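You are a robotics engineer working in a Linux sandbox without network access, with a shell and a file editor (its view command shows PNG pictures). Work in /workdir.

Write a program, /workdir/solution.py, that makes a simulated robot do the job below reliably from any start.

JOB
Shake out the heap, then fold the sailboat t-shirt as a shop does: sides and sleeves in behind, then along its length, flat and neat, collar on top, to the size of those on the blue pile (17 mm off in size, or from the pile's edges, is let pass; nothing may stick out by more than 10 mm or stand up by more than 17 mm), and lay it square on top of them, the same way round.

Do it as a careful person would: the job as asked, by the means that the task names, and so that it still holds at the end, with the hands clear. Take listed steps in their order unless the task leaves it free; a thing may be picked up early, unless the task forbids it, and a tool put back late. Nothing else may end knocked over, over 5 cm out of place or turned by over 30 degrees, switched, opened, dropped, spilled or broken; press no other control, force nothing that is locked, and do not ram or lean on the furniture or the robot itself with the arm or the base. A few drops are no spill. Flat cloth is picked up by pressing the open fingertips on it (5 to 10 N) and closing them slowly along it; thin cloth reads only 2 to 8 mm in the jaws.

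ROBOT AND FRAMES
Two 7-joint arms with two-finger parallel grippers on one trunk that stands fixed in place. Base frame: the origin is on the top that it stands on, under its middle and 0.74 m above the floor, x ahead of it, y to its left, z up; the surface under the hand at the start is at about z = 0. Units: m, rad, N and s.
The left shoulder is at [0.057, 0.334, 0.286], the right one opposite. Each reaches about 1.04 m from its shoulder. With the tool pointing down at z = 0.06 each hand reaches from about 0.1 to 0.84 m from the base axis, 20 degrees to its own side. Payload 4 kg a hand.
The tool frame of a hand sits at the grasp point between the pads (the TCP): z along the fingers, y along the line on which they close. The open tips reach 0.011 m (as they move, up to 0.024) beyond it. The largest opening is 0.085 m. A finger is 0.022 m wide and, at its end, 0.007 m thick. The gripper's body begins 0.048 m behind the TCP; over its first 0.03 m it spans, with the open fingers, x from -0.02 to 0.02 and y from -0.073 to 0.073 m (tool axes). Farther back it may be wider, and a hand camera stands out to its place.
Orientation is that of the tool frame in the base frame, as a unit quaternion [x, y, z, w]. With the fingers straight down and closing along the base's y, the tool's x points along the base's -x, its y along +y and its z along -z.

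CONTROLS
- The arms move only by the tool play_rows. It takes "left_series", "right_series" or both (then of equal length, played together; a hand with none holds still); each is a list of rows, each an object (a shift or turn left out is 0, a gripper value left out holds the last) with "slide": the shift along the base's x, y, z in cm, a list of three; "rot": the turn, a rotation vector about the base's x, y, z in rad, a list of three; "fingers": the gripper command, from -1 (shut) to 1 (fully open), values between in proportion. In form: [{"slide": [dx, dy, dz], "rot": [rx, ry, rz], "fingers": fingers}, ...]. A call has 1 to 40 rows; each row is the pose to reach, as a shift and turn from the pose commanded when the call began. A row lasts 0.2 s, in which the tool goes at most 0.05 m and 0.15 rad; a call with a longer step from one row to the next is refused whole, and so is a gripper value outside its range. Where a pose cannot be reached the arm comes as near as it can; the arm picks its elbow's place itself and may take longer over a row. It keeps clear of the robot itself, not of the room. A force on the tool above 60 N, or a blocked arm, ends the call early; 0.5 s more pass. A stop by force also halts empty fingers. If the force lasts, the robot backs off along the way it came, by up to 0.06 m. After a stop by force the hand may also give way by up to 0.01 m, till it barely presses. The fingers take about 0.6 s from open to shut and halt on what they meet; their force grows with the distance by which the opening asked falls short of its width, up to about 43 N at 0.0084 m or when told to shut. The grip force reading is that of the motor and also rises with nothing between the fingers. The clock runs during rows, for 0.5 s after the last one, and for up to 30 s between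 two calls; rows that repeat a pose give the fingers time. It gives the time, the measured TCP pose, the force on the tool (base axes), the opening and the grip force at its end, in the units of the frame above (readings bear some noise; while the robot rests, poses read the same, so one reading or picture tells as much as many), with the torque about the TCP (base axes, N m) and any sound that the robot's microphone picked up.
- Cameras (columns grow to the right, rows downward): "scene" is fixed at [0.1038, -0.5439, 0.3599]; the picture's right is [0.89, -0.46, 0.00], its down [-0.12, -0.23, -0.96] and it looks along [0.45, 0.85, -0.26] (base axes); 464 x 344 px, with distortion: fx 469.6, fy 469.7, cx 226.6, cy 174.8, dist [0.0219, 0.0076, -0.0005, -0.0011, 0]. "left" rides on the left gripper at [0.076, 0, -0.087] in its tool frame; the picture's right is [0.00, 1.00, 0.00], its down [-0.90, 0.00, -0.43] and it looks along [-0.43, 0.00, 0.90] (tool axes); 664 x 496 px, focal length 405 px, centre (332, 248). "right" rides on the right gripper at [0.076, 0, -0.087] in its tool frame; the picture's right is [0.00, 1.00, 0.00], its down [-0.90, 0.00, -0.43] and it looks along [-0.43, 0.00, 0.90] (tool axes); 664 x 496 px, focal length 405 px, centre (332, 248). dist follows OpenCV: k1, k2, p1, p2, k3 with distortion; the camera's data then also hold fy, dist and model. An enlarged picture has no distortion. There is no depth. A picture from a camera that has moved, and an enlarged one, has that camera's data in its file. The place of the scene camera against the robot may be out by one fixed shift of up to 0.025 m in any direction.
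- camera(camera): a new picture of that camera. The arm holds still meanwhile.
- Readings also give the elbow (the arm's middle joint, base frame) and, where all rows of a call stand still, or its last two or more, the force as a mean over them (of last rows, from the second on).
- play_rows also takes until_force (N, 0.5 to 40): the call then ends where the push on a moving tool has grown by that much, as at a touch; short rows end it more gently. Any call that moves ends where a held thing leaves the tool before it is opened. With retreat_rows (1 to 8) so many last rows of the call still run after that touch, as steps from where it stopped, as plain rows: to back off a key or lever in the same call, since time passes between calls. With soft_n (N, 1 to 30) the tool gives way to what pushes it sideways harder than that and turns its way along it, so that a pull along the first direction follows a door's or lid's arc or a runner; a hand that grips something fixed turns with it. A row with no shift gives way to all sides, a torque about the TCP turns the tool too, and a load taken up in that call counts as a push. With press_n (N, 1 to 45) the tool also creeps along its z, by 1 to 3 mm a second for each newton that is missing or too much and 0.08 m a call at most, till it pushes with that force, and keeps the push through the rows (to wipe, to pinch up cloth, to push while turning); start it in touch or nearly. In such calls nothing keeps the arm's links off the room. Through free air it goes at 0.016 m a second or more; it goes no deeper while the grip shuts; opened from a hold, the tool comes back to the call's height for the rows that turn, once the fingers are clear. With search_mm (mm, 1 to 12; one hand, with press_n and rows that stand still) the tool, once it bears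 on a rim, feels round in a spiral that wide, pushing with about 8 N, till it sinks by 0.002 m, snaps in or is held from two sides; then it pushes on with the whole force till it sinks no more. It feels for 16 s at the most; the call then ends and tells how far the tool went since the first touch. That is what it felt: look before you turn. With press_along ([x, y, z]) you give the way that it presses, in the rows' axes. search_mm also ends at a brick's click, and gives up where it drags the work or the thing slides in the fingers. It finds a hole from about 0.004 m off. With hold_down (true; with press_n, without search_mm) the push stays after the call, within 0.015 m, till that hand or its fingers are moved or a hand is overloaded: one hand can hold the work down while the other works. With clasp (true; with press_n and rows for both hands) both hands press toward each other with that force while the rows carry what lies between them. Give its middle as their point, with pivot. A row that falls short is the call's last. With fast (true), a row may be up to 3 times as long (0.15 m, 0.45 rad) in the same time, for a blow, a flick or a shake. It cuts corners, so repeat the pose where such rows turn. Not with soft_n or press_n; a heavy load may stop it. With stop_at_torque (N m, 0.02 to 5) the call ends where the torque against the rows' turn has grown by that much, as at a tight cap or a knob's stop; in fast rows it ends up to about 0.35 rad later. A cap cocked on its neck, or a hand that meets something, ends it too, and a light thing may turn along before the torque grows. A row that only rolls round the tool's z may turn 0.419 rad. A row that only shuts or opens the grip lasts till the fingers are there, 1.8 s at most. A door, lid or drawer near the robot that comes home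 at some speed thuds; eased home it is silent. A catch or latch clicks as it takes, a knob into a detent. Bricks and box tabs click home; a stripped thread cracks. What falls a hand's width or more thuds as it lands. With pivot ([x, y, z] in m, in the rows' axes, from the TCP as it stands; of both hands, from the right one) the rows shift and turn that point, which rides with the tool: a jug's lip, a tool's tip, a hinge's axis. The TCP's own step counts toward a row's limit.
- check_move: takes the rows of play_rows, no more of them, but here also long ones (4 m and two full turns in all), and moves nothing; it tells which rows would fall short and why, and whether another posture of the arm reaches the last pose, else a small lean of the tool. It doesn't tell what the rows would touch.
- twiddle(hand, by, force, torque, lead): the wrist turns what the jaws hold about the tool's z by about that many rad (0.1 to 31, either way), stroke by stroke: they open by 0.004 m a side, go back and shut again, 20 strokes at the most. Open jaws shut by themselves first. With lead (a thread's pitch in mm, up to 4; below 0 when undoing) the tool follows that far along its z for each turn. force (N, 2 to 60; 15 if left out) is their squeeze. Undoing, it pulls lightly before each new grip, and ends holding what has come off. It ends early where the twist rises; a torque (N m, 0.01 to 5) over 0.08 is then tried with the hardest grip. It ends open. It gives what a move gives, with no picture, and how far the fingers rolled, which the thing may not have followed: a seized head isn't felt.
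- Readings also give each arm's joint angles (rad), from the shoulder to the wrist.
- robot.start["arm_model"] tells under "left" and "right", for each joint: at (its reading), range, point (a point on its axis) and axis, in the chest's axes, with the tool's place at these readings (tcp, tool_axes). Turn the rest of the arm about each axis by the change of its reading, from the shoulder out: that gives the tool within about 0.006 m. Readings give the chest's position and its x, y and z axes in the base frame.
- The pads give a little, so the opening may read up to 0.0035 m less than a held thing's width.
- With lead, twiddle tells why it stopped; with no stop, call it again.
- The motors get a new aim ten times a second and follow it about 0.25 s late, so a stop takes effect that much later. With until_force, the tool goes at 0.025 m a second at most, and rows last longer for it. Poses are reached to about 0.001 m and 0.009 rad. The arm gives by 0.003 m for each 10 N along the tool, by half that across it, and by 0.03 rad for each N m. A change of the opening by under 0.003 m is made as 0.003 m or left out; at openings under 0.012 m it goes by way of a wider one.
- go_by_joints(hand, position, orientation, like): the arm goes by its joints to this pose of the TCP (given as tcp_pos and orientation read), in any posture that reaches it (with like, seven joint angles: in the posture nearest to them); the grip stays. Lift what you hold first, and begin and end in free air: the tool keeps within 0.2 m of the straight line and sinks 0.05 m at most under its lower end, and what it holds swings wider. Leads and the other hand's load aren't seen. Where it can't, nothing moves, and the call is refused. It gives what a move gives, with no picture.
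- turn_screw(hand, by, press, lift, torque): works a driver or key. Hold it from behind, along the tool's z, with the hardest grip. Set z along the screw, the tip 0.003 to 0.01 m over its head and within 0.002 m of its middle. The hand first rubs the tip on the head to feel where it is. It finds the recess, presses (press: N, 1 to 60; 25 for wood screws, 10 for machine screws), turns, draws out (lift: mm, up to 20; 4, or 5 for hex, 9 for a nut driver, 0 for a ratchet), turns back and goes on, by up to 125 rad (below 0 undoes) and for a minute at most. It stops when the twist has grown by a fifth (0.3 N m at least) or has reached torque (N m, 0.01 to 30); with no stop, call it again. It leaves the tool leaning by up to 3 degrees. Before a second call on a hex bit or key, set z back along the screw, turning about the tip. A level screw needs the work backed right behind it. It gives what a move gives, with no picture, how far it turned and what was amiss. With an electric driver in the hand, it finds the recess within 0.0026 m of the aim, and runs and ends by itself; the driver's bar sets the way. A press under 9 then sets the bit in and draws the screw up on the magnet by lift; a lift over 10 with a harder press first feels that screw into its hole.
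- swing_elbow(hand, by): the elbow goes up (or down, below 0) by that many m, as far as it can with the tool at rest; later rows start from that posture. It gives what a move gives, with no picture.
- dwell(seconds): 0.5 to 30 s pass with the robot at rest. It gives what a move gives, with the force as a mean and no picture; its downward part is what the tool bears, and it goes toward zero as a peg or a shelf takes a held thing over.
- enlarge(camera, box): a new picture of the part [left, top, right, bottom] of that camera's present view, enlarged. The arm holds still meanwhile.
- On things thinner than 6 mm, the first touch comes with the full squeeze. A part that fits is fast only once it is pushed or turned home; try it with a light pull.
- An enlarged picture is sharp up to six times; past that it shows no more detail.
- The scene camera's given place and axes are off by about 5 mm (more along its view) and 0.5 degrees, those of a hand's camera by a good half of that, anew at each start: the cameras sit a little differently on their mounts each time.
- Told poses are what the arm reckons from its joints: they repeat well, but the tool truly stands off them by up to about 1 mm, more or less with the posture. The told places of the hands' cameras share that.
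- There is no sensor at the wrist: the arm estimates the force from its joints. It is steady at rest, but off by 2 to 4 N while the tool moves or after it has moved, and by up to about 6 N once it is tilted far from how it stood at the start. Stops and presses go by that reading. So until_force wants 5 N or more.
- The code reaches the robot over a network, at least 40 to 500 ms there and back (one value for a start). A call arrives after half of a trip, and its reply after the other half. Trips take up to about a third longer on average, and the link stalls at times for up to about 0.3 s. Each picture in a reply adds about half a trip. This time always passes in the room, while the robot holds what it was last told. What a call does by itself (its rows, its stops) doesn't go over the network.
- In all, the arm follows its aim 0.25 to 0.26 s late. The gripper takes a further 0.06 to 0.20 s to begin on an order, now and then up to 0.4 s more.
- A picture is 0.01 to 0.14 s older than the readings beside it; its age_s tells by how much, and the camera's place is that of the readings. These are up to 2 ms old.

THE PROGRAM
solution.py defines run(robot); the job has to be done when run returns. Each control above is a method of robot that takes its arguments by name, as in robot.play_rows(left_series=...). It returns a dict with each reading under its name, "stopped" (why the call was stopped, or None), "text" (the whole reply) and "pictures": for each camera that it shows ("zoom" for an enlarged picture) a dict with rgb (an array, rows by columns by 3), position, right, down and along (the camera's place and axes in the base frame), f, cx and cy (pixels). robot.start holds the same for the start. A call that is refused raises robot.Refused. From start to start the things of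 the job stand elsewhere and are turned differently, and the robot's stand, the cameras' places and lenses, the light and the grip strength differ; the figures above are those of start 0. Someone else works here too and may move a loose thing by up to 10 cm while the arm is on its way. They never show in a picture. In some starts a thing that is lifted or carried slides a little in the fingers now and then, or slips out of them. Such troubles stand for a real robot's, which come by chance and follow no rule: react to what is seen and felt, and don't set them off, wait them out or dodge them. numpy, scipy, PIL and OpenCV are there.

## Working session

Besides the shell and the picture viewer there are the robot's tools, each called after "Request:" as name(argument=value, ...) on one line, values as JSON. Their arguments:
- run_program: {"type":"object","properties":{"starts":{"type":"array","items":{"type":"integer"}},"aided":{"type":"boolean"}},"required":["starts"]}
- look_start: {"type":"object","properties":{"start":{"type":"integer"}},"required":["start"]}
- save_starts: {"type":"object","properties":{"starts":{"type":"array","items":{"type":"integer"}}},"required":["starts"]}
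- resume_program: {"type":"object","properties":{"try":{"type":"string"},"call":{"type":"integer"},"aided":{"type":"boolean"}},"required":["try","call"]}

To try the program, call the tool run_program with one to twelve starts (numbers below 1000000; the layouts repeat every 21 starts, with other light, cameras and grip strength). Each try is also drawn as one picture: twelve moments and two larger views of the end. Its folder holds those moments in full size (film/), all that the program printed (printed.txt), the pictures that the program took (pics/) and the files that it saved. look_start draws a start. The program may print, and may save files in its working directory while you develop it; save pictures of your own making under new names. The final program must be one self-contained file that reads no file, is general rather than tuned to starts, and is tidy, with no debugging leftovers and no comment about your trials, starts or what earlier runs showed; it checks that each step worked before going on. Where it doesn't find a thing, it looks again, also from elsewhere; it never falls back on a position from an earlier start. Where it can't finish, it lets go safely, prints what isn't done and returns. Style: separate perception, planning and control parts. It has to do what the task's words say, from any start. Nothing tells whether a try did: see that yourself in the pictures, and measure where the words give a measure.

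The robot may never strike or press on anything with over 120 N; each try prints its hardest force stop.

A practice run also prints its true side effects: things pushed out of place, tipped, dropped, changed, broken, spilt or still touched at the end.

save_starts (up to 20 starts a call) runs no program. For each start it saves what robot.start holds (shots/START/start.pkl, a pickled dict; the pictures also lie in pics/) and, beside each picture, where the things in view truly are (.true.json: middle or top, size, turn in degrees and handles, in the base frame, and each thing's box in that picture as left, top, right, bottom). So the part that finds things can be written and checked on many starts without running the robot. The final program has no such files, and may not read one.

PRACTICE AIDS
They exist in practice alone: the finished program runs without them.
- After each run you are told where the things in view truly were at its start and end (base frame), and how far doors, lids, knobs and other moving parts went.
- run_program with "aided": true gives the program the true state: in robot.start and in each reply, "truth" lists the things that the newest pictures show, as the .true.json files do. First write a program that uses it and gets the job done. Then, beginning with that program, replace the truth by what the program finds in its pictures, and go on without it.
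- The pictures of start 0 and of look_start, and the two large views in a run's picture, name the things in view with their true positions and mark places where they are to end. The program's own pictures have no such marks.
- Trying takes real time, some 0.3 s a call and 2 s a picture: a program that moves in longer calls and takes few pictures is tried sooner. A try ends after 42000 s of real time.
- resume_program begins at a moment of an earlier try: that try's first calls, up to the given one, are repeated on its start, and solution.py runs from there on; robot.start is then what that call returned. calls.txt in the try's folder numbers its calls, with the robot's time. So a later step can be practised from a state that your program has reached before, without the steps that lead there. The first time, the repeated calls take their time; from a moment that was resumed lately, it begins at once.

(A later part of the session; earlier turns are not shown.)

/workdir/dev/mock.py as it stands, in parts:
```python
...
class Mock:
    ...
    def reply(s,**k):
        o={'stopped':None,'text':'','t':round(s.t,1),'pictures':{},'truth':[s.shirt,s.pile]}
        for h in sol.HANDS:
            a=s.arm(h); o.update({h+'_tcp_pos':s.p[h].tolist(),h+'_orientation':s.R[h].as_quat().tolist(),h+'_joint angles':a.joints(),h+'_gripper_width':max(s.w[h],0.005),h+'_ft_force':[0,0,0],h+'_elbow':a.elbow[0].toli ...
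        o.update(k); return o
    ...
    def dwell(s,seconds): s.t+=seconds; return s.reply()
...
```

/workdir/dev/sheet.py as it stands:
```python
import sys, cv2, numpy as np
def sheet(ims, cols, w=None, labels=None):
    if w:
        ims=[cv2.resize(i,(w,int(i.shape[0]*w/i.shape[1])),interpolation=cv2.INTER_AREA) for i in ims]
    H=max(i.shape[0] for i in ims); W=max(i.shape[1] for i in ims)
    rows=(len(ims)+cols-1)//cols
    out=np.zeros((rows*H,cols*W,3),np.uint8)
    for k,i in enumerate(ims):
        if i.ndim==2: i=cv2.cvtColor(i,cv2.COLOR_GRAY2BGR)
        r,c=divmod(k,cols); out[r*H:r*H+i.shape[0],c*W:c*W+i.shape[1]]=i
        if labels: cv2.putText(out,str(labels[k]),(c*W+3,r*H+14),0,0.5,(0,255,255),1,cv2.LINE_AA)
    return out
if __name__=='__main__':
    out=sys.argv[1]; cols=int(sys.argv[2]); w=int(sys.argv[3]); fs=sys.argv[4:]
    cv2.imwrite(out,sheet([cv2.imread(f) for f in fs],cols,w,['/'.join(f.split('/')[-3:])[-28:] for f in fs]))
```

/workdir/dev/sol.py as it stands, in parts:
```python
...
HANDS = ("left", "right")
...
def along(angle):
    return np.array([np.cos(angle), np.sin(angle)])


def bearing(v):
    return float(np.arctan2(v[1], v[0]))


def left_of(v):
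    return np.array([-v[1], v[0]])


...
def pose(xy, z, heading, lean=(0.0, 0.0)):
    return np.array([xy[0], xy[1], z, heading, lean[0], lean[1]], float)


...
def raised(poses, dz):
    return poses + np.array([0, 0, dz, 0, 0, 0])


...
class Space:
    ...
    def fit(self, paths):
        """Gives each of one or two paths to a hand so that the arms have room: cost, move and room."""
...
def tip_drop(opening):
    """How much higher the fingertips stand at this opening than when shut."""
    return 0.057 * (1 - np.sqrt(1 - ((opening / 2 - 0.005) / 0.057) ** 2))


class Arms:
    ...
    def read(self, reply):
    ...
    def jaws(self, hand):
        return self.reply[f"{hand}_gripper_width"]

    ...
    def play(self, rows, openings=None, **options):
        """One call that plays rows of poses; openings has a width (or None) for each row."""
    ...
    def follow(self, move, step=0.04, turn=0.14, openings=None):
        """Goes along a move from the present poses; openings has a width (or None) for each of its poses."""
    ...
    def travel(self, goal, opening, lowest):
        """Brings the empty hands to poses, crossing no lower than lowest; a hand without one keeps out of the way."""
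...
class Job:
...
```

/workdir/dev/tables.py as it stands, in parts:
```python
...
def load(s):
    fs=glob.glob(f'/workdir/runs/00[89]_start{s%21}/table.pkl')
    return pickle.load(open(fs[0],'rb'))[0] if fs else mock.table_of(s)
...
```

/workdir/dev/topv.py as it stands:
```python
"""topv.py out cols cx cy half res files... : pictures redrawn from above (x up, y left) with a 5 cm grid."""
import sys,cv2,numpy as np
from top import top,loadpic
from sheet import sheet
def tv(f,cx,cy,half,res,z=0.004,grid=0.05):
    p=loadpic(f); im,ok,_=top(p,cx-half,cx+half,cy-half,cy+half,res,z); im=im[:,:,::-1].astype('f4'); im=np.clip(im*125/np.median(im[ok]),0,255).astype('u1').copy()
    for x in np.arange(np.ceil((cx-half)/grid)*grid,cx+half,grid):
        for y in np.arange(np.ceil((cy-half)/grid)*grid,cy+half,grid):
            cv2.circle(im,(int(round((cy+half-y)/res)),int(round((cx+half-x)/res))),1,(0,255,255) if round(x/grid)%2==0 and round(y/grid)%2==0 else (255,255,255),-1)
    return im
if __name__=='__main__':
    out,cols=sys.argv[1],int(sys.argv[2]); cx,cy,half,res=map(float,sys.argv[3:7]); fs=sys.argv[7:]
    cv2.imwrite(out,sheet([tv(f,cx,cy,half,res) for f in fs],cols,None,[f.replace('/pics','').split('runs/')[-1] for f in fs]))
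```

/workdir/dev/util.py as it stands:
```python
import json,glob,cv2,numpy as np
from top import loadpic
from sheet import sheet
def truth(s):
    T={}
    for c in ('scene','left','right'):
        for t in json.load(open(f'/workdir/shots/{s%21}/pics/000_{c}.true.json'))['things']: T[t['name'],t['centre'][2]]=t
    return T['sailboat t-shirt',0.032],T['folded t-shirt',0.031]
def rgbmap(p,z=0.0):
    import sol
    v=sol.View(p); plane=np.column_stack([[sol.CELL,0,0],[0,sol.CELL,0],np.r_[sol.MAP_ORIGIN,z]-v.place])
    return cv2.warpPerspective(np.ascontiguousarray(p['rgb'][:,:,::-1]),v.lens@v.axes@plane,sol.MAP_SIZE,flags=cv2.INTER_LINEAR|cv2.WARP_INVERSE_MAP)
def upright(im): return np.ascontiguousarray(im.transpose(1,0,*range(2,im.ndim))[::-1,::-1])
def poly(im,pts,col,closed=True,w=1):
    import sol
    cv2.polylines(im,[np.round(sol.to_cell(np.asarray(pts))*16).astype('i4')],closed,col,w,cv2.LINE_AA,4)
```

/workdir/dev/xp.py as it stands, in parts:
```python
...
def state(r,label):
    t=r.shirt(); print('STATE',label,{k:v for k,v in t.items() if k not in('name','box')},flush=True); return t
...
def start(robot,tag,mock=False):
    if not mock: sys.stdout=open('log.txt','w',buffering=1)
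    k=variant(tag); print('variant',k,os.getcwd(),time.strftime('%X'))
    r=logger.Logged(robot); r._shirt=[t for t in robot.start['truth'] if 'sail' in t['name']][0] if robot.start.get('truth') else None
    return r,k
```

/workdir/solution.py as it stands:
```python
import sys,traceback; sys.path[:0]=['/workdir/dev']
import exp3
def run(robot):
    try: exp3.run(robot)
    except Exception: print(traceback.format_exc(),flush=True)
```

View /workdir/view/a.png

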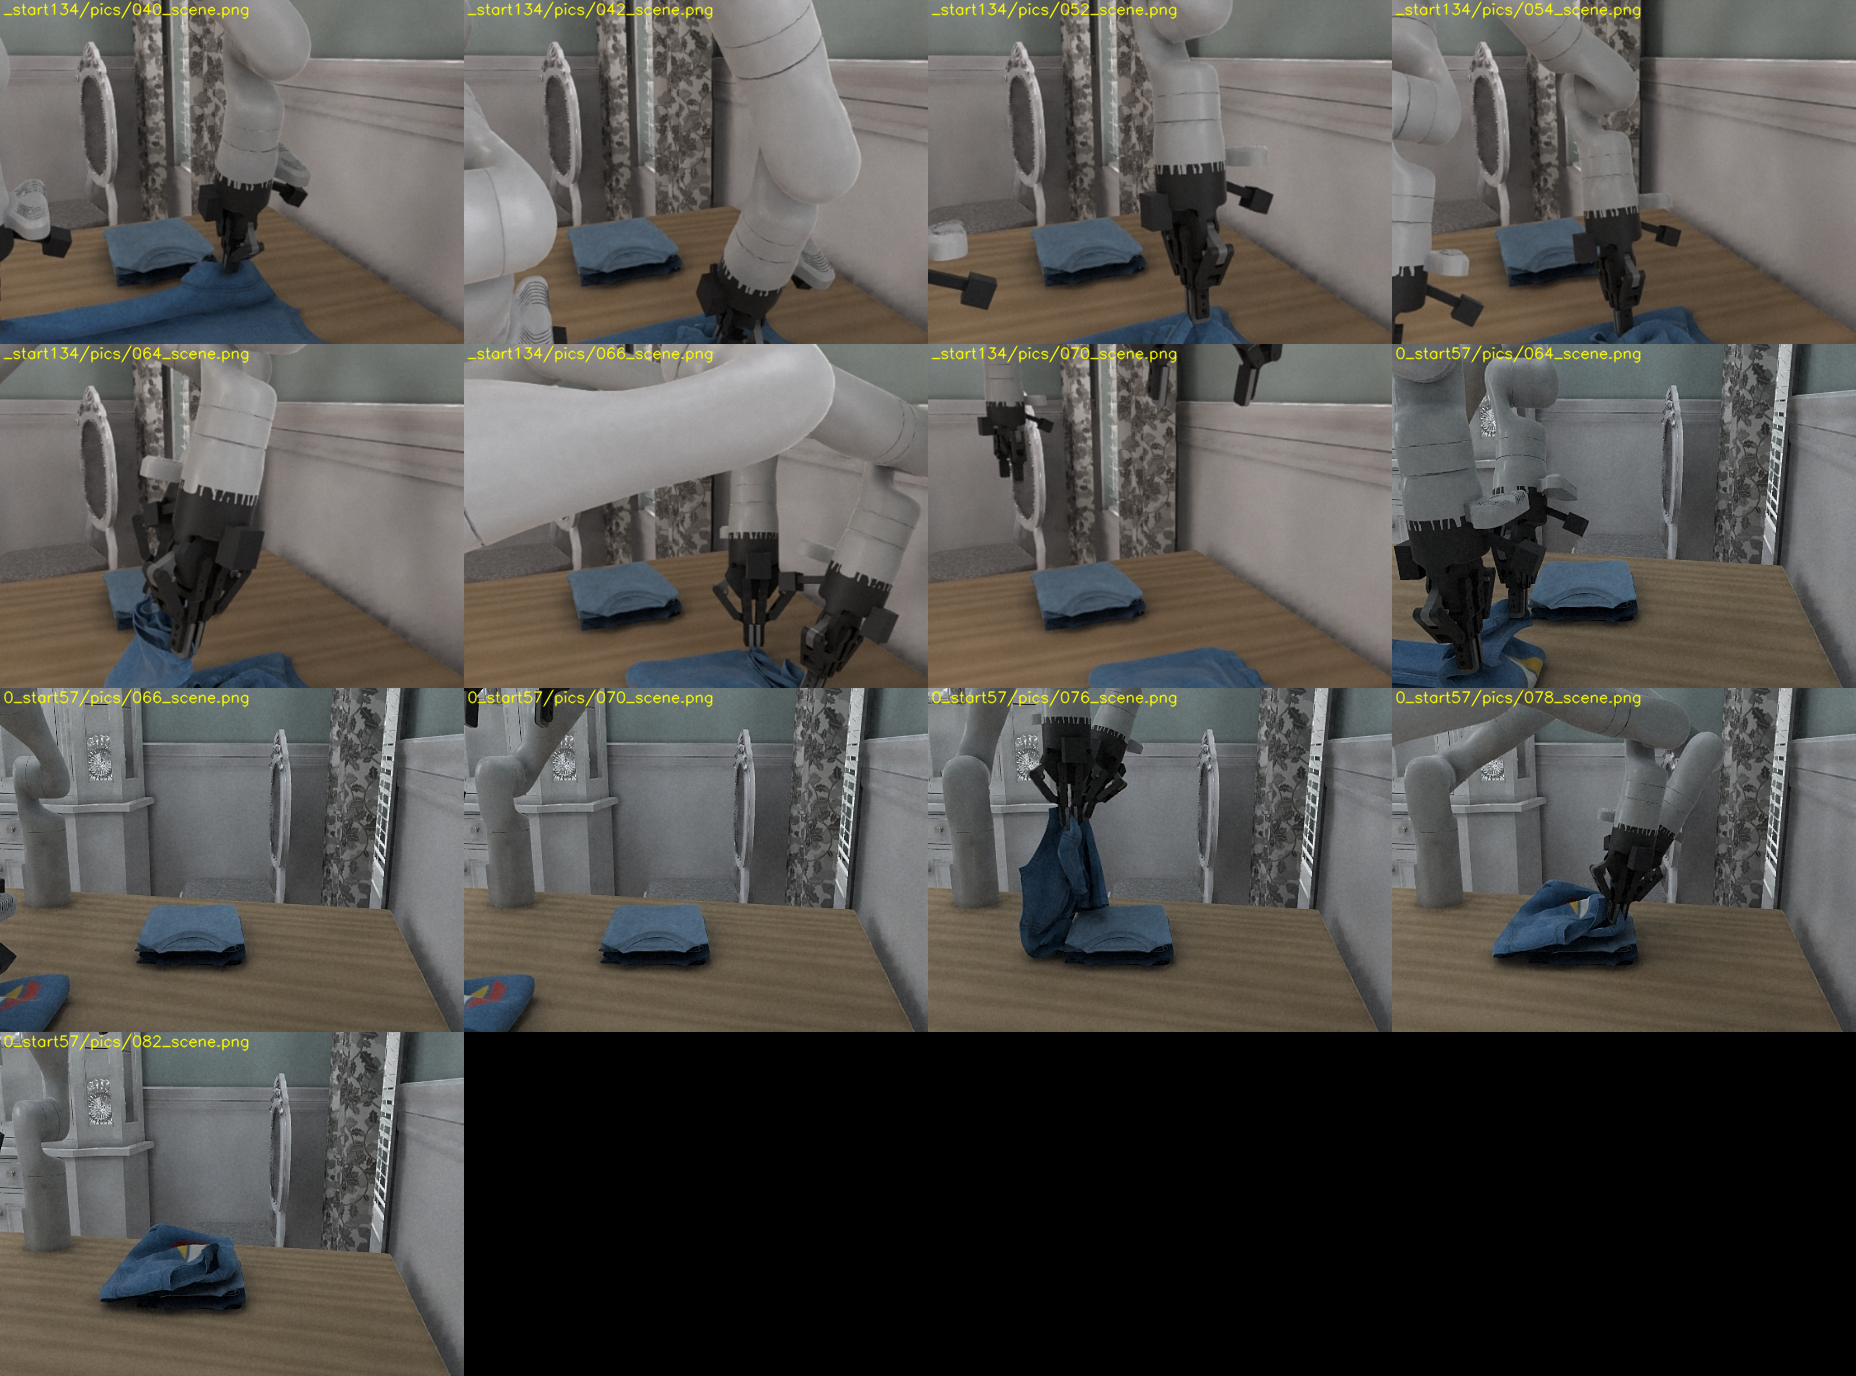

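```bash
cd /workdir/runs && for s in 134 141 99; do echo == $s; grep -B4 Traceback 010_start$s/log.txt | grep '^#' | sed 's/ q=\[[^]]*\] e=\[[^]]*\]//g' | cut -c1-400; done; echo; grep '^#' 010_start57/log.txt | awk '{print $1,$2,$3,$0}' | sed -E 's/^(#[0-9]+) ([a-z_]+) (n=[0-9]+).*real=([0-9]+) t=([0-9.None]+).*/\1 \3 \4s t\5/' | tr '\n' ';' | cut -c1-1900; head -30 010_start134/calls.txt | cut -c1-150
```

```text
== 134
#57 play_rows n=2 {} real=35 t=142.9 l:[0.616, -0.075, 0.036] w=0.0505 g=0.0 F=[-1.1, 0.7, 0.0] r:[0.638, -0.204, 0.035] w=0.0500 g=0.0 F=[0.9, 0.0, -1.0]
#58 play_rows n=10 {'press_n': 7.0, 'press_along': [0, 0, -1]} real=318 t=151.0 l:[0.616, -0.078, 0.03] w=0.0075 g=4.1 F=[-1.7, -4.8, 7.0] r:[0.639, -0.199, 0.028] w=0.0040 g=27.9 F=[-0.8, 4.4, 7.1]
#59 play_rows n=26 {} real=119 t=154.1 l:[0.546, 0.068, 0.215] w=0.0000 g=21.2 F=[-0.9, -0.1, -0.2] r:[0.619, -0.054, 0.218] w=0.0035 g=27.8 F=[-0.3, 0.5, -0.9] !! stopped in row 11 (left hand): the held thing left the tool; the commanded pose is now the measured one
== 141
#57 play_rows n=2 {} real=19 t=144.7 l:[0.218, -0.062, 0.036] w=0.0505 g=0.0 F=[1.3, 0.8, 0.7] r:[0.231, -0.181, 0.037] w=0.0505 g=0.1 F=[-1.7, 2.2, 5.7]
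#58 play_rows n=10 {'press_n': 7.0, 'press_along': [0, 0, -1]} real=392 t=153.4 l:[0.218, -0.066, 0.034] w=0.0075 g=5.4 F=[-0.2, -2.9, 7.0] r:[0.232, -0.177, 0.036] w=0.0081 g=4.3 F=[-1.4, 4.5, 7.0]
#59 play_rows n=29 {} real=68 t=155.0 l:[0.222, -0.042, 0.122] w=0.0000 g=24.7 F=[2.4, 0.3, -0.3] r:[0.241, -0.164, 0.123] w=0.0035 g=27.0 F=[-0.1, -0.5, -0.2] !! stopped in row 5 (left hand): the held thing left the tool; the commanded pose is now the measured one
== 99
#46 play_rows n=2 {} real=18 t=108.8 l:[0.21, -0.07, 0.032] w=0.0452 g=0.0 F=[1.0, -0.7, -0.8] r:[0.226, -0.186, 0.031] w=0.0452 g=0.1 F=[-0.1, 0.3, -0.4]
#47 play_rows n=10 {'press_n': 7.0, 'press_along': [0, 0, -1]} real=311 t=116.6 l:[0.209, -0.072, 0.029] w=0.0084 g=3.2 F=[0.8, -3.6, 6.9] r:[0.227, -0.184, 0.029] w=0.0084 g=2.4 F=[0.7, 2.1, 6.9]
#48 play_rows n=13 {} real=48 t=117.8 l:[0.234, -0.063, 0.061] w=0.0044 g=19.2 F=[1.2, 0.7, -1.4] r:[0.24, -0.186, 0.063] w=0.0000 g=16.7 F=[0.9, 1.0, 0.3] !! stopped in row 3 (right hand): the held thing left the tool; the commanded pose is now the measured one

#1 n=11 10s t3.7;#2 n=0 2s tNone;#3 n=0 2s tNone;#4 n=11 9s t7.2;#5 n=0 2s tNone;#6 n=0 2s tNone;#7 n=14 12s t11.5;#8 n=2 30s t12.6;#9 n=14 587s t22.7;#10 n=18 197s t26.9;#11 n=10 131s t29.6;#12 n=14 171s t33.1;#13 n=5 74s t35.0;#14 n=8 15s t37.4;#15 n=0 1s tNone;#16 n=8 9s t40.9;#17 n=2 37s t42.6;#18 n=10 121s t46.4;#19 n=20 166s t51.2;#20 n=10 84s t53.8;#21 n=19 151s t58.2;#22 n=5 37s t59.8;#23 n=12 9s t62.9;#24 n=0 1s tNone;#25 n=8 7s t65.5;#26 n=2 17s t66.4;#27 n=10 155s t70.2;#28 n=6 81s t72.1;#29 n=0 7s tNone;#30 n=6 69s t74.0;#31 n=0 7s tNone;#32 n=5 51s t75.8;#33 n=8 28s t79.0;#34 n=0 1s tNone;#35 n=9 9s t82.3;#36 n=2 35s t84.0;#37 n=10 167s t87.8;#38 n=6 77s t89.7;#39 n=0 3s tNone;#40 n=5 70s t91.4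;#41 n=0 4s tNone;#42 n=5 59s t93.2;#43 n=8 8s t95.9;#44 n=0 1s tNone;#45 n=9 9s t98.8;#46 n=2 20s t99.9;#47 n=10 338s t109.1;#48 n=11 127s t112.0;#49 n=0 4s tNone;#50 n=9 124s t114.4;#51 n=0 4s tNone;#52 n=5 84s t116.3;#53 n=7 34s t119.2;#54 n=0 1s tNone;#55 n=0 1s tNone;#56 n=9 8s t122.2;#57 n=2 30s t123.2;#58 n=10 498s t132.0;#59 n=22 220s t137.0;#60 n=0 3s tNone;#61 n=11 105s t140.2;#62 n=0 3s tNone;#63 n=5 41s t142.0;#64 n=9 18s t145.5;#65 n=0 1s tNone;#66 n=0 1s tNone;
1 3.7 s play_rows
2 3.9 s camera
3 4.2 s camera
4 7.8 s play_rows
5 8.0 s camera
6 8.3 s camera
7 12.8 s play_rows
8 13.9 s play_rows
9 24.0 s play_rows
10 28.3 s play_rows
11 31.5 s play_rows
12 35.0 s play_rows
13 37.1 s play_rows
14 40.5 s play_rows
15 40.7 s enlarge
16 44.2 s play_rows
17 45.3 s play_rows
18 53.8 s play_rows
19 58.4 s play_rows
20 61.2 s play_rows
21 65.7 s play_rows
22 67.5 s play_rows
23 71.1 s play_rows
24 71.3 s enlarge
25 74.7 s play_rows
26 75.9 s play_rows
27 80.6 s play_rows
28 83.3 s play_rows
29 83.5 s camera
30 85.7 s play_rows
```

View /workdir/runs/010_start134/film.png

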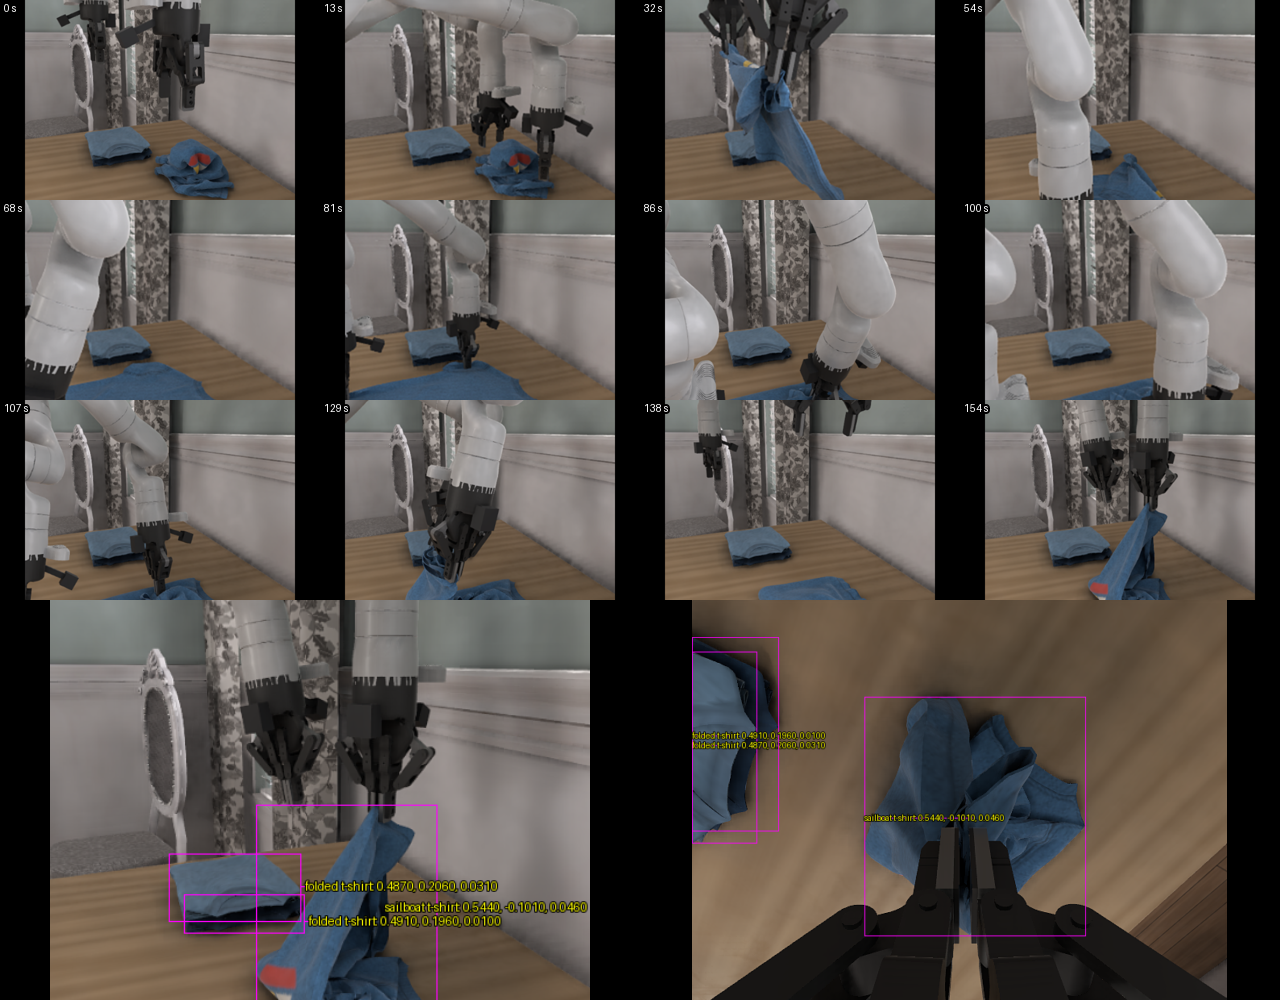

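```bash
cd /workdir/runs && grep -h '^#' 004_start0/log.txt | sed -E 's/^(#[0-9]+) ([a-z_]+).*(n=[0-9]+).*real=([0-9]+) t=([0-9.None]+).*/\1 \3 \4s t\5/' | cut -c1-40 | tr '\n' ';' | cut -c1-700; echo; python3 - <<'E'
import re,glob
out=[]
for f in sorted(glob.glob('010_*/log.txt')):
    L=[l for l in open(f) if l.startswith('#')]; tp=0
    for i,l in enumerate(L):
        t=re.search(r' t=([\d.]+)',l)
        if 'press_n' in l:
            wg=re.findall(r'w=([\d.]+) g=([\d.]+)',l); nx=re.findall(r'w=([\d.]+) g=([\d.]+)',L[i+1])
            out.append(f"{float(t[1])-tp:.1f}s "+' '.join(f"{float(a)*1000:.1f}/{float(b):.0f}>{float(c)*1000:.1f}" for (a,b),(c,d) in zip(wg,nx)))
        if t: tp=float(t[1])
    out.append('\n')
print(' | '.join(out))
E
which gcc g++ cc clang; cd ../dev; python topv.py ../view/a.png 4 0.55 -0.135 0.12 0.0005 ../runs/010_start134/pics/046_zoom.png ../runs/010_start134/pics/057_zoom.png ../runs/010_start78/pics/045_zoom.png ../runs/010_start92/pics/056_zoom.png ../runs/010_start99/pics/046_zoom.png ../runs/010_start57/pics/045_zoom.png ../runs/010_start197/pics/046_zoom.png ../runs/010_start134/pics/069_zoom.png
```

```text
4.0s 4.8/28>4.8 5.9/22>5.5 | 3.7s 2.9/25>2.9 2.9/30>2.9 | 8.3s 7.3/4>3.5 7.7/8>6.8 | 3.7s 3.3/34>3.3 2.9/30>2.9 | 3.6s 2.0/34>1.5 3.3/33>3.3 | 3.8s 6.8/23>6.4 6.4/22>5.9 | 
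 | 9.0s 4.7/32>4.7 7.5/8>6.8 | 8.7s 6.8/6>3.1 3.1/38>3.1 | 8.7s 3.1/39>3.1 5.2/5>3.1 | 4.1s 2.3/39>2.3 2.3/38>2.3 | 9.1s 6.5/4>2.1 2.9/35>2.9 | 
 | 10.1s 6.5/5>6.5 7.5/8>6.7 | 8.5s 2.5/7>2.5 3.2/6>3.2 | 4.7s 3.2/28>3.2 2.7/26>2.7 | 3.9s 2.5/22>2.5 2.5/26>2.5 | 8.9s 8.8/3>2.0 3.5/23>3.5 | 8.1s 7.5/4>0.0 4.0/28>3.5 | 
 | 8.6s 4.9/24>4.9 8.1/3>4.9 | 8.9s 6.7/4>2.3 6.4/4>3.5 | 8.7s 2.9/31>2.9 6.1/5>5.5 | 8.1s 6.7/4>3.2 6.7/6>6.7 | 8.5s 6.7/6>3.5 5.5/3>5.2 | 8.7s 7.5/5>0.0 8.1/4>3.5 | 
 | 9.0s 6.4/6>6.4 7.1/8>6.9 | 3.8s 2.3/40>2.3 3.2/39>3.2 | 8.2s 2.3/39>2.3 6.9/8>6.4 | 
 | 10.0s 4.7/28>4.7 6.6/9>6.2 | 4.0s 2.7/27>2.7 3.1/28>3.1 | 
 | 8.5s 6.5/6>6.5 6.5/15>6.0 | 8.6s 5.6/4>2.4 5.3/4>3.2 | 8.4s 5.3/4>4.8 6.7/5>6.5 | 7.6s 5.3/4>3.2 0.0/20>0.0 | 8.5s 0.0/20>0.0 0.0/12>0.0 | 9.0s 3.2/16>3.2 2.9/26>2.9 | 
 | 10.3s 6.9/5>6.9 7.1/8>6.9 | 3.6s 2.3/34>2.3 2.3/28>2.3 | 3.0s 3.2/28>3.2 2.3/34>2.3 | 4.4s 3.2/34>3.2 0.0/25>0.0 | 9.0s 0.0/10>0.0 0.0/10>0.0 | 3.9s 2.1/31>2.3 0.0/27>0.0 | 
 | 10.1s 4.4/38>4.4 6.8/9>6.4 | 3.8s 2.4/38>2.0 2.9/38>2.9 | 3.8s 3.3/38>3.3 3.5/36>3.5 | 3.8s 2.4/38>2.4 2.9/38>2.9 | 9.2s 8.4/5>3.5 4.0/32>4.0 | 8.8s 4.8/26>4.0 8.4/5>5.3 | 
 | 9.2s 4.9/26>4.9 8.8/4>5.3 | 3.8s 2.1/40>2.1 2.4/40>2.4 | 8.6s 6.6/6>3.5 3.2/40>3.2 | 2.8s 0.0/31>0.0 0.0/32>0.0 | 8.7s 4.9/37>4.6 0.0/14>0.0 | 3.9s 1.8/32>1.8 0.0/32>0.0 | 
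 | 9.1s 4.3/37>4.3 7.7/8>7.1 | 3.9s 3.7/39>3.1 3.1/39>3.1 | 2.7s 0.0/31>0.0 1.9/39>1.9 | 8.4s 2.5/38>2.5 1.9/39>1.9 | 3.8s 0.0/26>0.0 3.1/39>3.1 | 9.0s 1.5/38>1.2 8.1/15>7.1 | 
 | 8.4s 7.2/5>6.8 8.0/6>7.2 | 8.5s 8.0/3>2.4 2.4/21>2.4 | 2.6s 2.4/22>2.4 5.6/4>3.2 | 8.4s 6.8/4>6.4 2.0/15>2.0 | 7.8s 8.4/3>4.4 8.4/2>0.0 | 
grep: 004_start0/log.txt: No such file or directory
which: no gcc in (/usr/local/sbin:/usr/local/bin:/usr/sbin:/usr/bin:/sbin:/bin)
which: no g++ in (/usr/local/sbin:/usr/local/bin:/usr/sbin:/usr/bin:/sbin:/bin)
which: no cc in (/usr/local/sbin:/usr/local/bin:/usr/sbin:/usr/bin:/sbin:/bin)
which: no clang in (/usr/local/sbin:/usr/local/bin:/usr/sbin:/usr/bin:/sbin:/bin)
```

View /workdir/view/a.png

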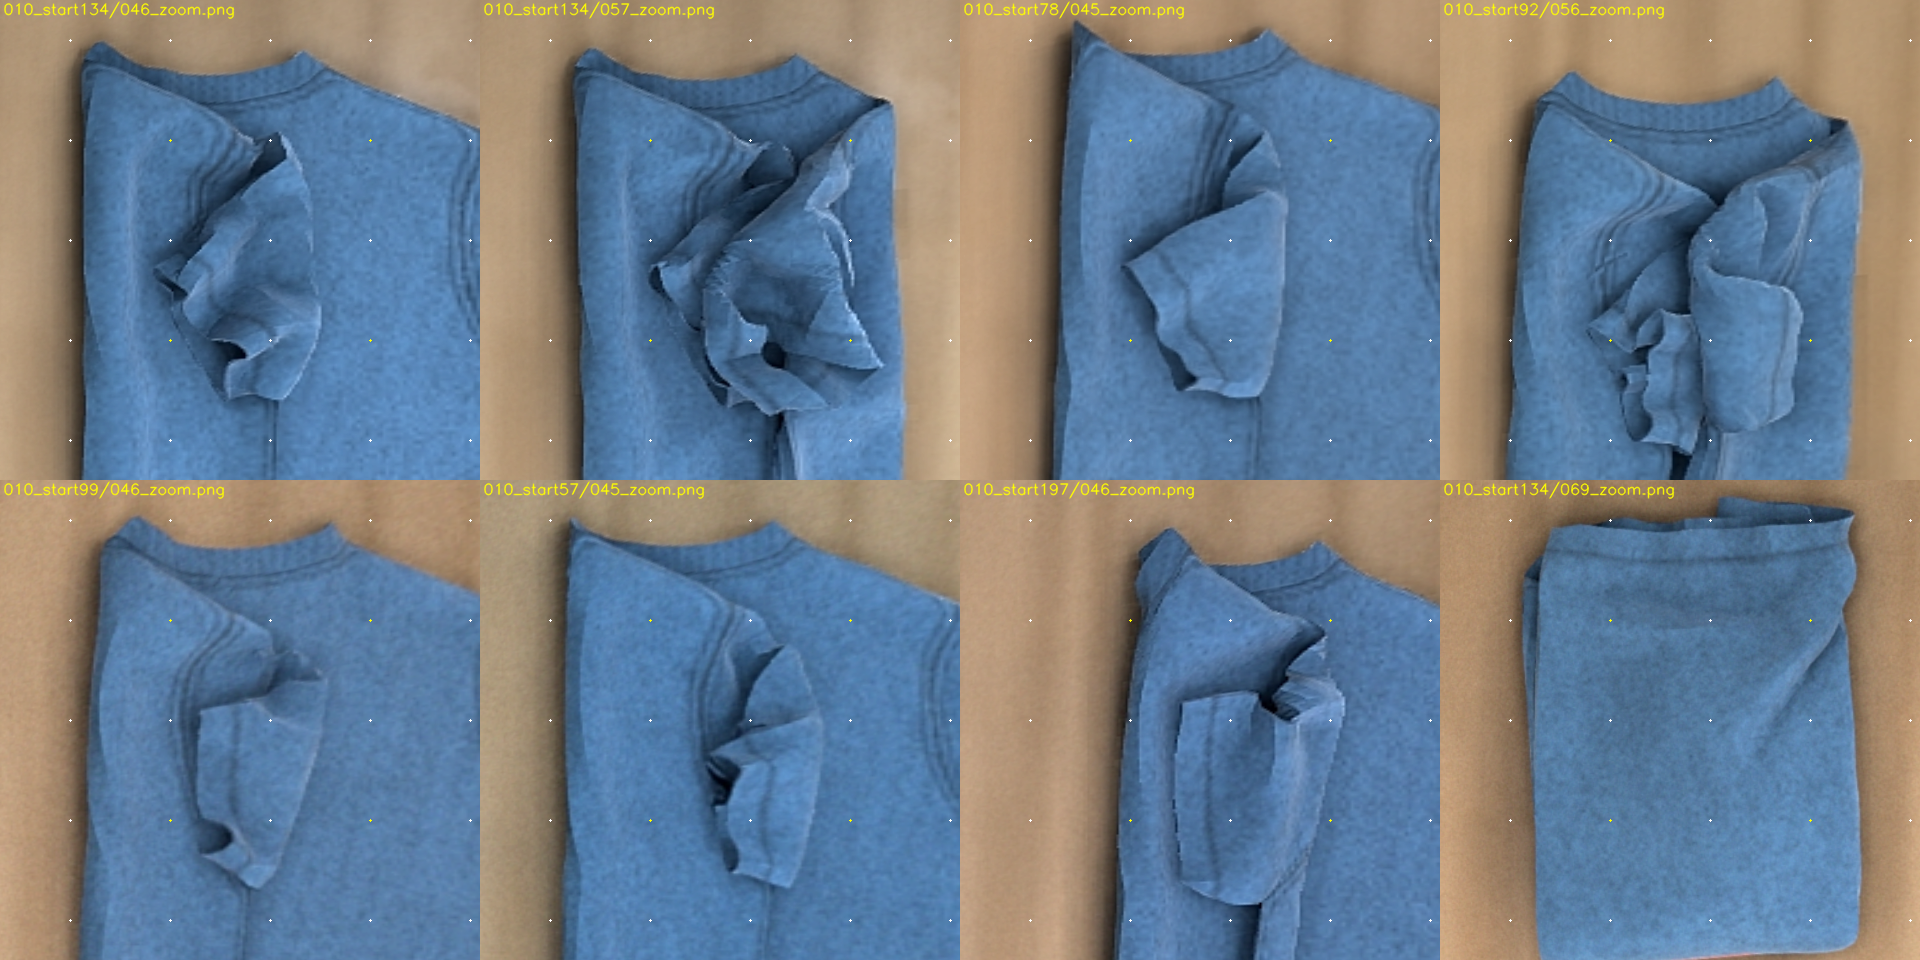

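```bash
cd /workdir/dev && cat > exp4.py <<'E'
from xp import *
def run(robot,mock=None):
    r,k=start(robot,'e4',mock is not None); k=(k if mock is None else mock)%12
    job=Job(r); a=job.arms; t=state(r,'start')
    s2,s3=np.array(t['own_corners'][2][:2]),np.array(t['own_corners'][3][:2])
    ang=bearing(s3-s2)-np.arctan2(-0.161,0.125); R=np.array([along(ang),left_of(along(ang))])
    gl,gr=s2+np.array([0,-0.014])@R,s3+np.array([0.010,-0.002])@R
    _,m,_=job.space.fit([pose(gl,0.004,np.radians(132)+ang)[None],pose(gr,0.004,ang-np.radians(5))[None]])
    o=0.055; g={h:p[0] for h,p in m.items()}
    a.travel({h:raised(p,0.05) for h,p in g.items()},o,0.14)
    a.follow({h:np.array([raised(p,0.008),raised(p,-tip_drop(o))]) for h,p in g.items()},0.045)
    def rows(W,wig=0.0,dz=None,**kw):
        n=len(W); d=np.zeros((n,6))
        if wig: d[:,0]=wig*(np.arange(n)%2)
        if dz is not None: d[:,2]=dz
        a.play({h:a.pose[h]+d for h in HANDS},W,**kw)
    P=dict(press_n=7.0); steps=[o,o,0.045,0.035,0.025,0.015,0]
    if k==0: rows([o,o,0],**P)
    if k==1: rows([o,o,0,None,None],**P)
    if k==2: rows(steps,**P)
    if k==3: rows(steps,press_n=5.0)
    if k==4: rows(steps+[None]*3,wig=0.002,**P)
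    if k==5: rows([o,o,0]+[None]*5,wig=0.002,**P)
    if k==6: rows([o,o],**P); rows(steps[2:],dz=[tip_drop(o)-tip_drop(w) for w in steps[2:]])
    if k==7: rows([o,o],**P); rows([0,None,None],dz=[0.004,0.005,0.005])
    if k==8: rows([o,o,0.045,0.035,0.025,0.018],**P); rows([0],dz=[0.002])
    if k==9: rows([o,o,0.03,0],press_n=10.0)
    if k==10: rows([o,o,0.045,0.035,0.025,0.015,0.004],**P)
    if k==11: rows(list(np.linspace(o,0.013,10))+[0]+[None]*3,wig=0.001,**P)
    for i in range(2): a.read(r.dwell(seconds=0.5)); print('DW',[(a.jaws(h),a.reply[h+'_gripper_force']) for h in HANDS])
    rows([None],dz=[0.005]); rows([None]*2,dz=[0.03,0.06])
E
sed -i 's/exp3/exp4/g' ../solution.py; python - <<'E'
import mock,tables,exp4,io,contextlib
for k in range(12):
    with contextlib.redirect_stdout(io.StringIO()): exp4.run(mock.Mock(8,tables.load(8)),k)
print('ok')
E
rm -rf /tmp/var
```

```text
ok
```

Request:
run_program(starts=[92,113,134,155,176,197,36,57,78,99,120,141], aided=true)

```text
start 92: the program ran to its end; ended at 19 s after 7 calls; force stops 0; side effects: boat tee is still touched; picture: runs/011_start92/film.png
truly, at the start (base frame, m): sailboat t-shirt middle [0.635, -0.042, 0.032], its own corners (two of the hem, then the upper outer ends) [[0.71, -0.067, 0.001], [0.64, -0.047, 0.001], [0.626, 0.069, 0.001], [0.657, -0.133, 0.001]], the middle of its top edge [0.566, 0.011, 0.005], 21% lying open; folded t-shirt middle [0.487, 0.206, 0.031], turned -179.0 degrees; folded t-shirt middle [0.491, 0.196, 0.01], turned 178.0 degrees
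truly, at the end (base frame, m): sailboat t-shirt middle [0.64, -0.041, 0.044], its own corners (two of the hem, then the upper outer ends) [[0.71, -0.069, 0.002], [0.639, -0.039, 0.001], [0.618, 0.071, 0.075], [0.655, -0.134, 0.059]], the middle of its top edge [0.565, 0.005, 0.005], 20% lying open; folded t-shirt middle [0.491, 0.196, 0.01], turned 178.0 degrees; folded t-shirt middle [0.487, 0.206, 0.031], turned -179.0 degrees

start 113: the program ran to its end; ended at 13 s after 8 calls; force stops 0; side effects: boat tee is still touched; picture: runs/011_start113/film.png
truly, at the start (base frame, m): sailboat t-shirt middle [0.635, -0.042, 0.032], its own corners (two of the hem, then the upper outer ends) [[0.71, -0.067, 0.001], [0.64, -0.047, 0.001], [0.626, 0.069, 0.001], [0.657, -0.133, 0.001]], the middle of its top edge [0.566, 0.011, 0.005], 21% lying open; folded t-shirt middle [0.487, 0.206, 0.031], turned -179.0 degrees; folded t-shirt middle [0.491, 0.196, 0.01], turned 178.0 degrees
truly, at the end (base frame, m): sailboat t-shirt middle [0.641, -0.043, 0.046], its own corners (two of the hem, then the upper outer ends) [[0.71, -0.069, 0.002], [0.639, -0.038, 0.001], [0.618, 0.065, 0.068], [0.654, -0.134, 0.064]], the middle of its top edge [0.567, 0.005, 0.004], 20% lying open; folded t-shirt middle [0.491, 0.196, 0.01], turned 178.0 degrees; folded t-shirt middle [0.487, 0.206, 0.031], turned -179.0 degrees

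start 134: the program ran to its end; ended at 13 s after 7 calls; force stops 0; side effects: boat tee is still touched; picture: runs/011_start134/film.png
truly, at the start (base frame, m): sailboat t-shirt middle [0.635, -0.042, 0.032], its own corners (two of the hem, then the upper outer ends) [[0.71, -0.067, 0.001], [0.64, -0.047, 0.001], [0.626, 0.069, 0.001], [0.657, -0.133, 0.001]], the middle of its top edge [0.566, 0.011, 0.005], 21% lying open; folded t-shirt middle [0.487, 0.206, 0.031], turned -179.0 degrees; folded t-shirt middle [0.491, 0.196, 0.01], turned 178.0 degrees
truly, at the end (base frame, m): sailboat t-shirt middle [0.64, -0.042, 0.044], its own corners (two of the hem, then the upper outer ends) [[0.71, -0.069, 0.002], [0.64, -0.04, 0.001], [0.617, 0.07, 0.068], [0.654, -0.135, 0.06]], the middle of its top edge [0.565, 0.007, 0.005], 20% lying open; folded t-shirt middle [0.491, 0.196, 0.01], turned 178.0 degrees; folded t-shirt middle [0.487, 0.206, 0.031], turned -179.0 degrees

start 155: the program ran to its end; ended at 13 s after 7 calls; force stops 0; side effects: boat tee is still touched; picture: runs/011_start155/film.png
truly, at the start (base frame, m): sailboat t-shirt middle [0.635, -0.042, 0.032], its own corners (two of the hem, then the upper outer ends) [[0.71, -0.067, 0.001], [0.64, -0.047, 0.001], [0.626, 0.069, 0.001], [0.657, -0.133, 0.001]], the middle of its top edge [0.566, 0.011, 0.005], 21% lying open; folded t-shirt middle [0.487, 0.206, 0.031], turned -179.0 degrees; folded t-shirt middle [0.491, 0.196, 0.01], turned 178.0 degrees
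truly, at the end (base frame, m): sailboat t-shirt middle [0.642, -0.042, 0.043], its own corners (two of the hem, then the upper outer ends) [[0.71, -0.069, 0.002], [0.64, -0.04, 0.001], [0.618, 0.071, 0.067], [0.656, -0.135, 0.062]], the middle of its top edge [0.565, 0.003, 0.005], 20% lying open; folded t-shirt middle [0.491, 0.196, 0.01], turned 178.0 degrees; folded t-shirt middle [0.487, 0.206, 0.031], turned -179.0 degrees

start 176: the program ran to its end; ended at 16 s after 7 calls; force stops 0; side effects: boat tee is still touched; picture: runs/011_start176/film.png
truly, at the start (base frame, m): sailboat t-shirt middle [0.635, -0.042, 0.032], its own corners (two of the hem, then the upper outer ends) [[0.71, -0.067, 0.001], [0.64, -0.047, 0.001], [0.626, 0.069, 0.001], [0.657, -0.133, 0.001]], the middle of its top edge [0.566, 0.011, 0.005], 21% lying open; folded t-shirt middle [0.487, 0.206, 0.031], turned -179.0 degrees; folded t-shirt middle [0.491, 0.196, 0.01], turned 178.0 degrees
truly, at the end (base frame, m): sailboat t-shirt middle [0.639, -0.042, 0.044], its own corners (two of the hem, then the upper outer ends) [[0.71, -0.069, 0.002], [0.639, -0.04, 0.001], [0.618, 0.069, 0.07], [0.653, -0.136, 0.06]], the middle of its top edge [0.566, 0.008, 0.005], 20% lying open; folded t-shirt middle [0.491, 0.196, 0.01], turned 178.0 degrees; folded t-shirt middle [0.487, 0.206, 0.031], turned -179.0 degrees

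start 197: the program ran to its end; ended at 12 s after 7 calls; force stops 0; side effects: boat tee is still touched; picture: runs/011_start197/film.png
truly, at the start (base frame, m): sailboat t-shirt middle [0.635, -0.042, 0.032], its own corners (two of the hem, then the upper outer ends) [[0.71, -0.067, 0.001], [0.64, -0.047, 0.001], [0.626, 0.069, 0.001], [0.657, -0.133, 0.001]], the middle of its top edge [0.566, 0.011, 0.005], 21% lying open; folded t-shirt middle [0.487, 0.206, 0.031], turned -179.0 degrees; folded t-shirt middle [0.491, 0.196, 0.01], turned 178.0 degrees
truly, at the end (base frame, m): sailboat t-shirt middle [0.641, -0.043, 0.044], its own corners (two of the hem, then the upper outer ends) [[0.71, -0.069, 0.002], [0.639, -0.038, 0.001], [0.62, 0.065, 0.065], [0.656, -0.134, 0.06]], the middle of its top edge [0.567, 0.006, 0.005], 20% lying open; folded t-shirt middle [0.491, 0.196, 0.01], turned 178.0 degrees; folded t-shirt middle [0.487, 0.206, 0.031], turned -179.0 degrees

start 36: the program ran to its end; ended at 18 s after 7 calls; force stops 0; side effects: boat tee is still touched; picture: runs/011_start36/film.png
truly, at the start (base frame, m): sailboat t-shirt middle [0.644, -0.038, 0.032], its own corners (two of the hem, then the upper outer ends) [[0.723, -0.032, 0.001], [0.651, -0.042, 0.001], [0.592, 0.059, 0.001], [0.701, -0.114, 0.001]], the middle of its top edge [0.56, -0.018, 0.005], 20% lying open; folded t-shirt middle [0.441, 0.162, 0.031], turned -169.0 degrees; folded t-shirt middle [0.453, 0.151, 0.01], turned -172.0 degrees
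truly, at the end (base frame, m): sailboat t-shirt middle [0.65, -0.036, 0.044], its own corners (two of the hem, then the upper outer ends) [[0.724, -0.033, 0.002], [0.647, -0.035, 0.001], [0.587, 0.055, 0.072], [0.7, -0.116, 0.062]], the middle of its top edge [0.562, -0.024, 0.005], 20% lying open; folded t-shirt middle [0.453, 0.151, 0.01], turned -172.0 degrees; folded t-shirt middle [0.441, 0.162, 0.031], turned -169.0 degrees

start 57: the program ran to its end; ended at 13 s after 7 calls; force stops 0; side effects: boat tee is still touched; picture: runs/011_start57/film.png
truly, at the start (base frame, m): sailboat t-shirt middle [0.644, -0.038, 0.032], its own corners (two of the hem, then the upper outer ends) [[0.723, -0.032, 0.001], [0.651, -0.042, 0.001], [0.592, 0.059, 0.001], [0.701, -0.114, 0.001]], the middle of its top edge [0.56, -0.018, 0.005], 20% lying open; folded t-shirt middle [0.441, 0.162, 0.031], turned -169.0 degrees; folded t-shirt middle [0.453, 0.151, 0.01], turned -172.0 degrees
truly, at the end (base frame, m): sailboat t-shirt middle [0.649, -0.039, 0.043], its own corners (two of the hem, then the upper outer ends) [[0.724, -0.033, 0.002], [0.649, -0.037, 0.001], [0.585, 0.054, 0.066], [0.701, -0.118, 0.062]], the middle of its top edge [0.561, -0.026, 0.005], 20% lying open; folded t-shirt middle [0.453, 0.151, 0.01], turned -172.0 degrees; folded t-shirt middle [0.441, 0.162, 0.031], turned -169.0 degrees

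start 78: the program ran to its end; ended at 19 s after 7 calls; force stops 0; side effects: boat tee is still touched; picture: runs/011_start78/film.png
truly, at the start (base frame, m): sailboat t-shirt middle [0.644, -0.038, 0.032], its own corners (two of the hem, then the upper outer ends) [[0.723, -0.032, 0.001], [0.651, -0.042, 0.001], [0.592, 0.059, 0.001], [0.701, -0.114, 0.001]], the middle of its top edge [0.56, -0.018, 0.005], 20% lying open; folded t-shirt middle [0.441, 0.162, 0.031], turned -169.0 degrees; folded t-shirt middle [0.453, 0.151, 0.01], turned -172.0 degrees
truly, at the end (base frame, m): sailboat t-shirt middle [0.649, -0.037, 0.044], its own corners (two of the hem, then the upper outer ends) [[0.724, -0.033, 0.002], [0.649, -0.035, 0.001], [0.587, 0.052, 0.073], [0.7, -0.117, 0.06]], the middle of its top edge [0.561, -0.023, 0.005], 20% lying open; folded t-shirt middle [0.453, 0.151, 0.01], turned -172.0 degrees; folded t-shirt middle [0.441, 0.162, 0.031], turned -169.0 degrees

start 99: the program ran to its end; ended at 16 s after 7 calls; force stops 0; side effects: boat tee is still touched; picture: runs/011_start99/film.png
truly, at the start (base frame, m): sailboat t-shirt middle [0.644, -0.038, 0.032], its own corners (two of the hem, then the upper outer ends) [[0.723, -0.032, 0.001], [0.651, -0.042, 0.001], [0.592, 0.059, 0.001], [0.701, -0.114, 0.001]], the middle of its top edge [0.56, -0.018, 0.005], 20% lying open; folded t-shirt middle [0.441, 0.162, 0.031], turned -169.0 degrees; folded t-shirt middle [0.453, 0.151, 0.01], turned -172.0 degrees
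truly, at the end (base frame, m): sailboat t-shirt middle [0.649, -0.037, 0.043], its own corners (two of the hem, then the upper outer ends) [[0.724, -0.034, 0.002], [0.651, -0.037, 0.001], [0.584, 0.056, 0.078], [0.701, -0.118, 0.057]], the middle of its top edge [0.56, -0.019, 0.005], 21% lying open; folded t-shirt middle [0.453, 0.151, 0.01], turned -172.0 degrees; folded t-shirt middle [0.441, 0.162, 0.031], turned -169.0 degrees

start 120: the program ran to its end; ended at 14 s after 8 calls; force stops 0; side effects: boat tee is still touched; picture: runs/011_start120/film.png
truly, at the start (base frame, m): sailboat t-shirt middle [0.644, -0.038, 0.032], its own corners (two of the hem, then the upper outer ends) [[0.723, -0.032, 0.001], [0.651, -0.042, 0.001], [0.592, 0.059, 0.001], [0.701, -0.114, 0.001]], the middle of its top edge [0.56, -0.018, 0.005], 20% lying open; folded t-shirt middle [0.441, 0.162, 0.031], turned -169.0 degrees; folded t-shirt middle [0.453, 0.151, 0.01], turned -172.0 degrees
truly, at the end (base frame, m): sailboat t-shirt middle [0.65, -0.038, 0.045], its own corners (two of the hem, then the upper outer ends) [[0.724, -0.033, 0.002], [0.65, -0.036, 0.001], [0.585, 0.055, 0.071], [0.699, -0.116, 0.063]], the middle of its top edge [0.562, -0.025, 0.005], 20% lying open; folded t-shirt middle [0.453, 0.151, 0.01], turned -172.0 degrees; folded t-shirt middle [0.441, 0.162, 0.031], turned -169.0 degrees

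start 141: the program ran to its end; ended at 18 s after 8 calls; force stops 0; side effects: boat tee is still touched; picture: runs/011_start141/film.png
truly, at the start (base frame, m): sailboat t-shirt middle [0.644, -0.038, 0.032], its own corners (two of the hem, then the upper outer ends) [[0.723, -0.032, 0.001], [0.651, -0.042, 0.001], [0.592, 0.059, 0.001], [0.701, -0.114, 0.001]], the middle of its top edge [0.56, -0.018, 0.005], 20% lying open; folded t-shirt middle [0.441, 0.162, 0.031], turned -169.0 degrees; folded t-shirt middle [0.453, 0.151, 0.01], turned -172.0 degrees
truly, at the end (base frame, m): sailboat t-shirt middle [0.65, -0.036, 0.044], its own corners (two of the hem, then the upper outer ends) [[0.724, -0.033, 0.002], [0.65, -0.036, 0.001], [0.588, 0.052, 0.071], [0.7, -0.118, 0.062]], the middle of its top edge [0.561, -0.023, 0.005], 20% lying open; folded t-shirt middle [0.453, 0.151, 0.01], turned -172.0 degrees; folded t-shirt middle [0.441, 0.162, 0.031], turned -169.0 degrees
```

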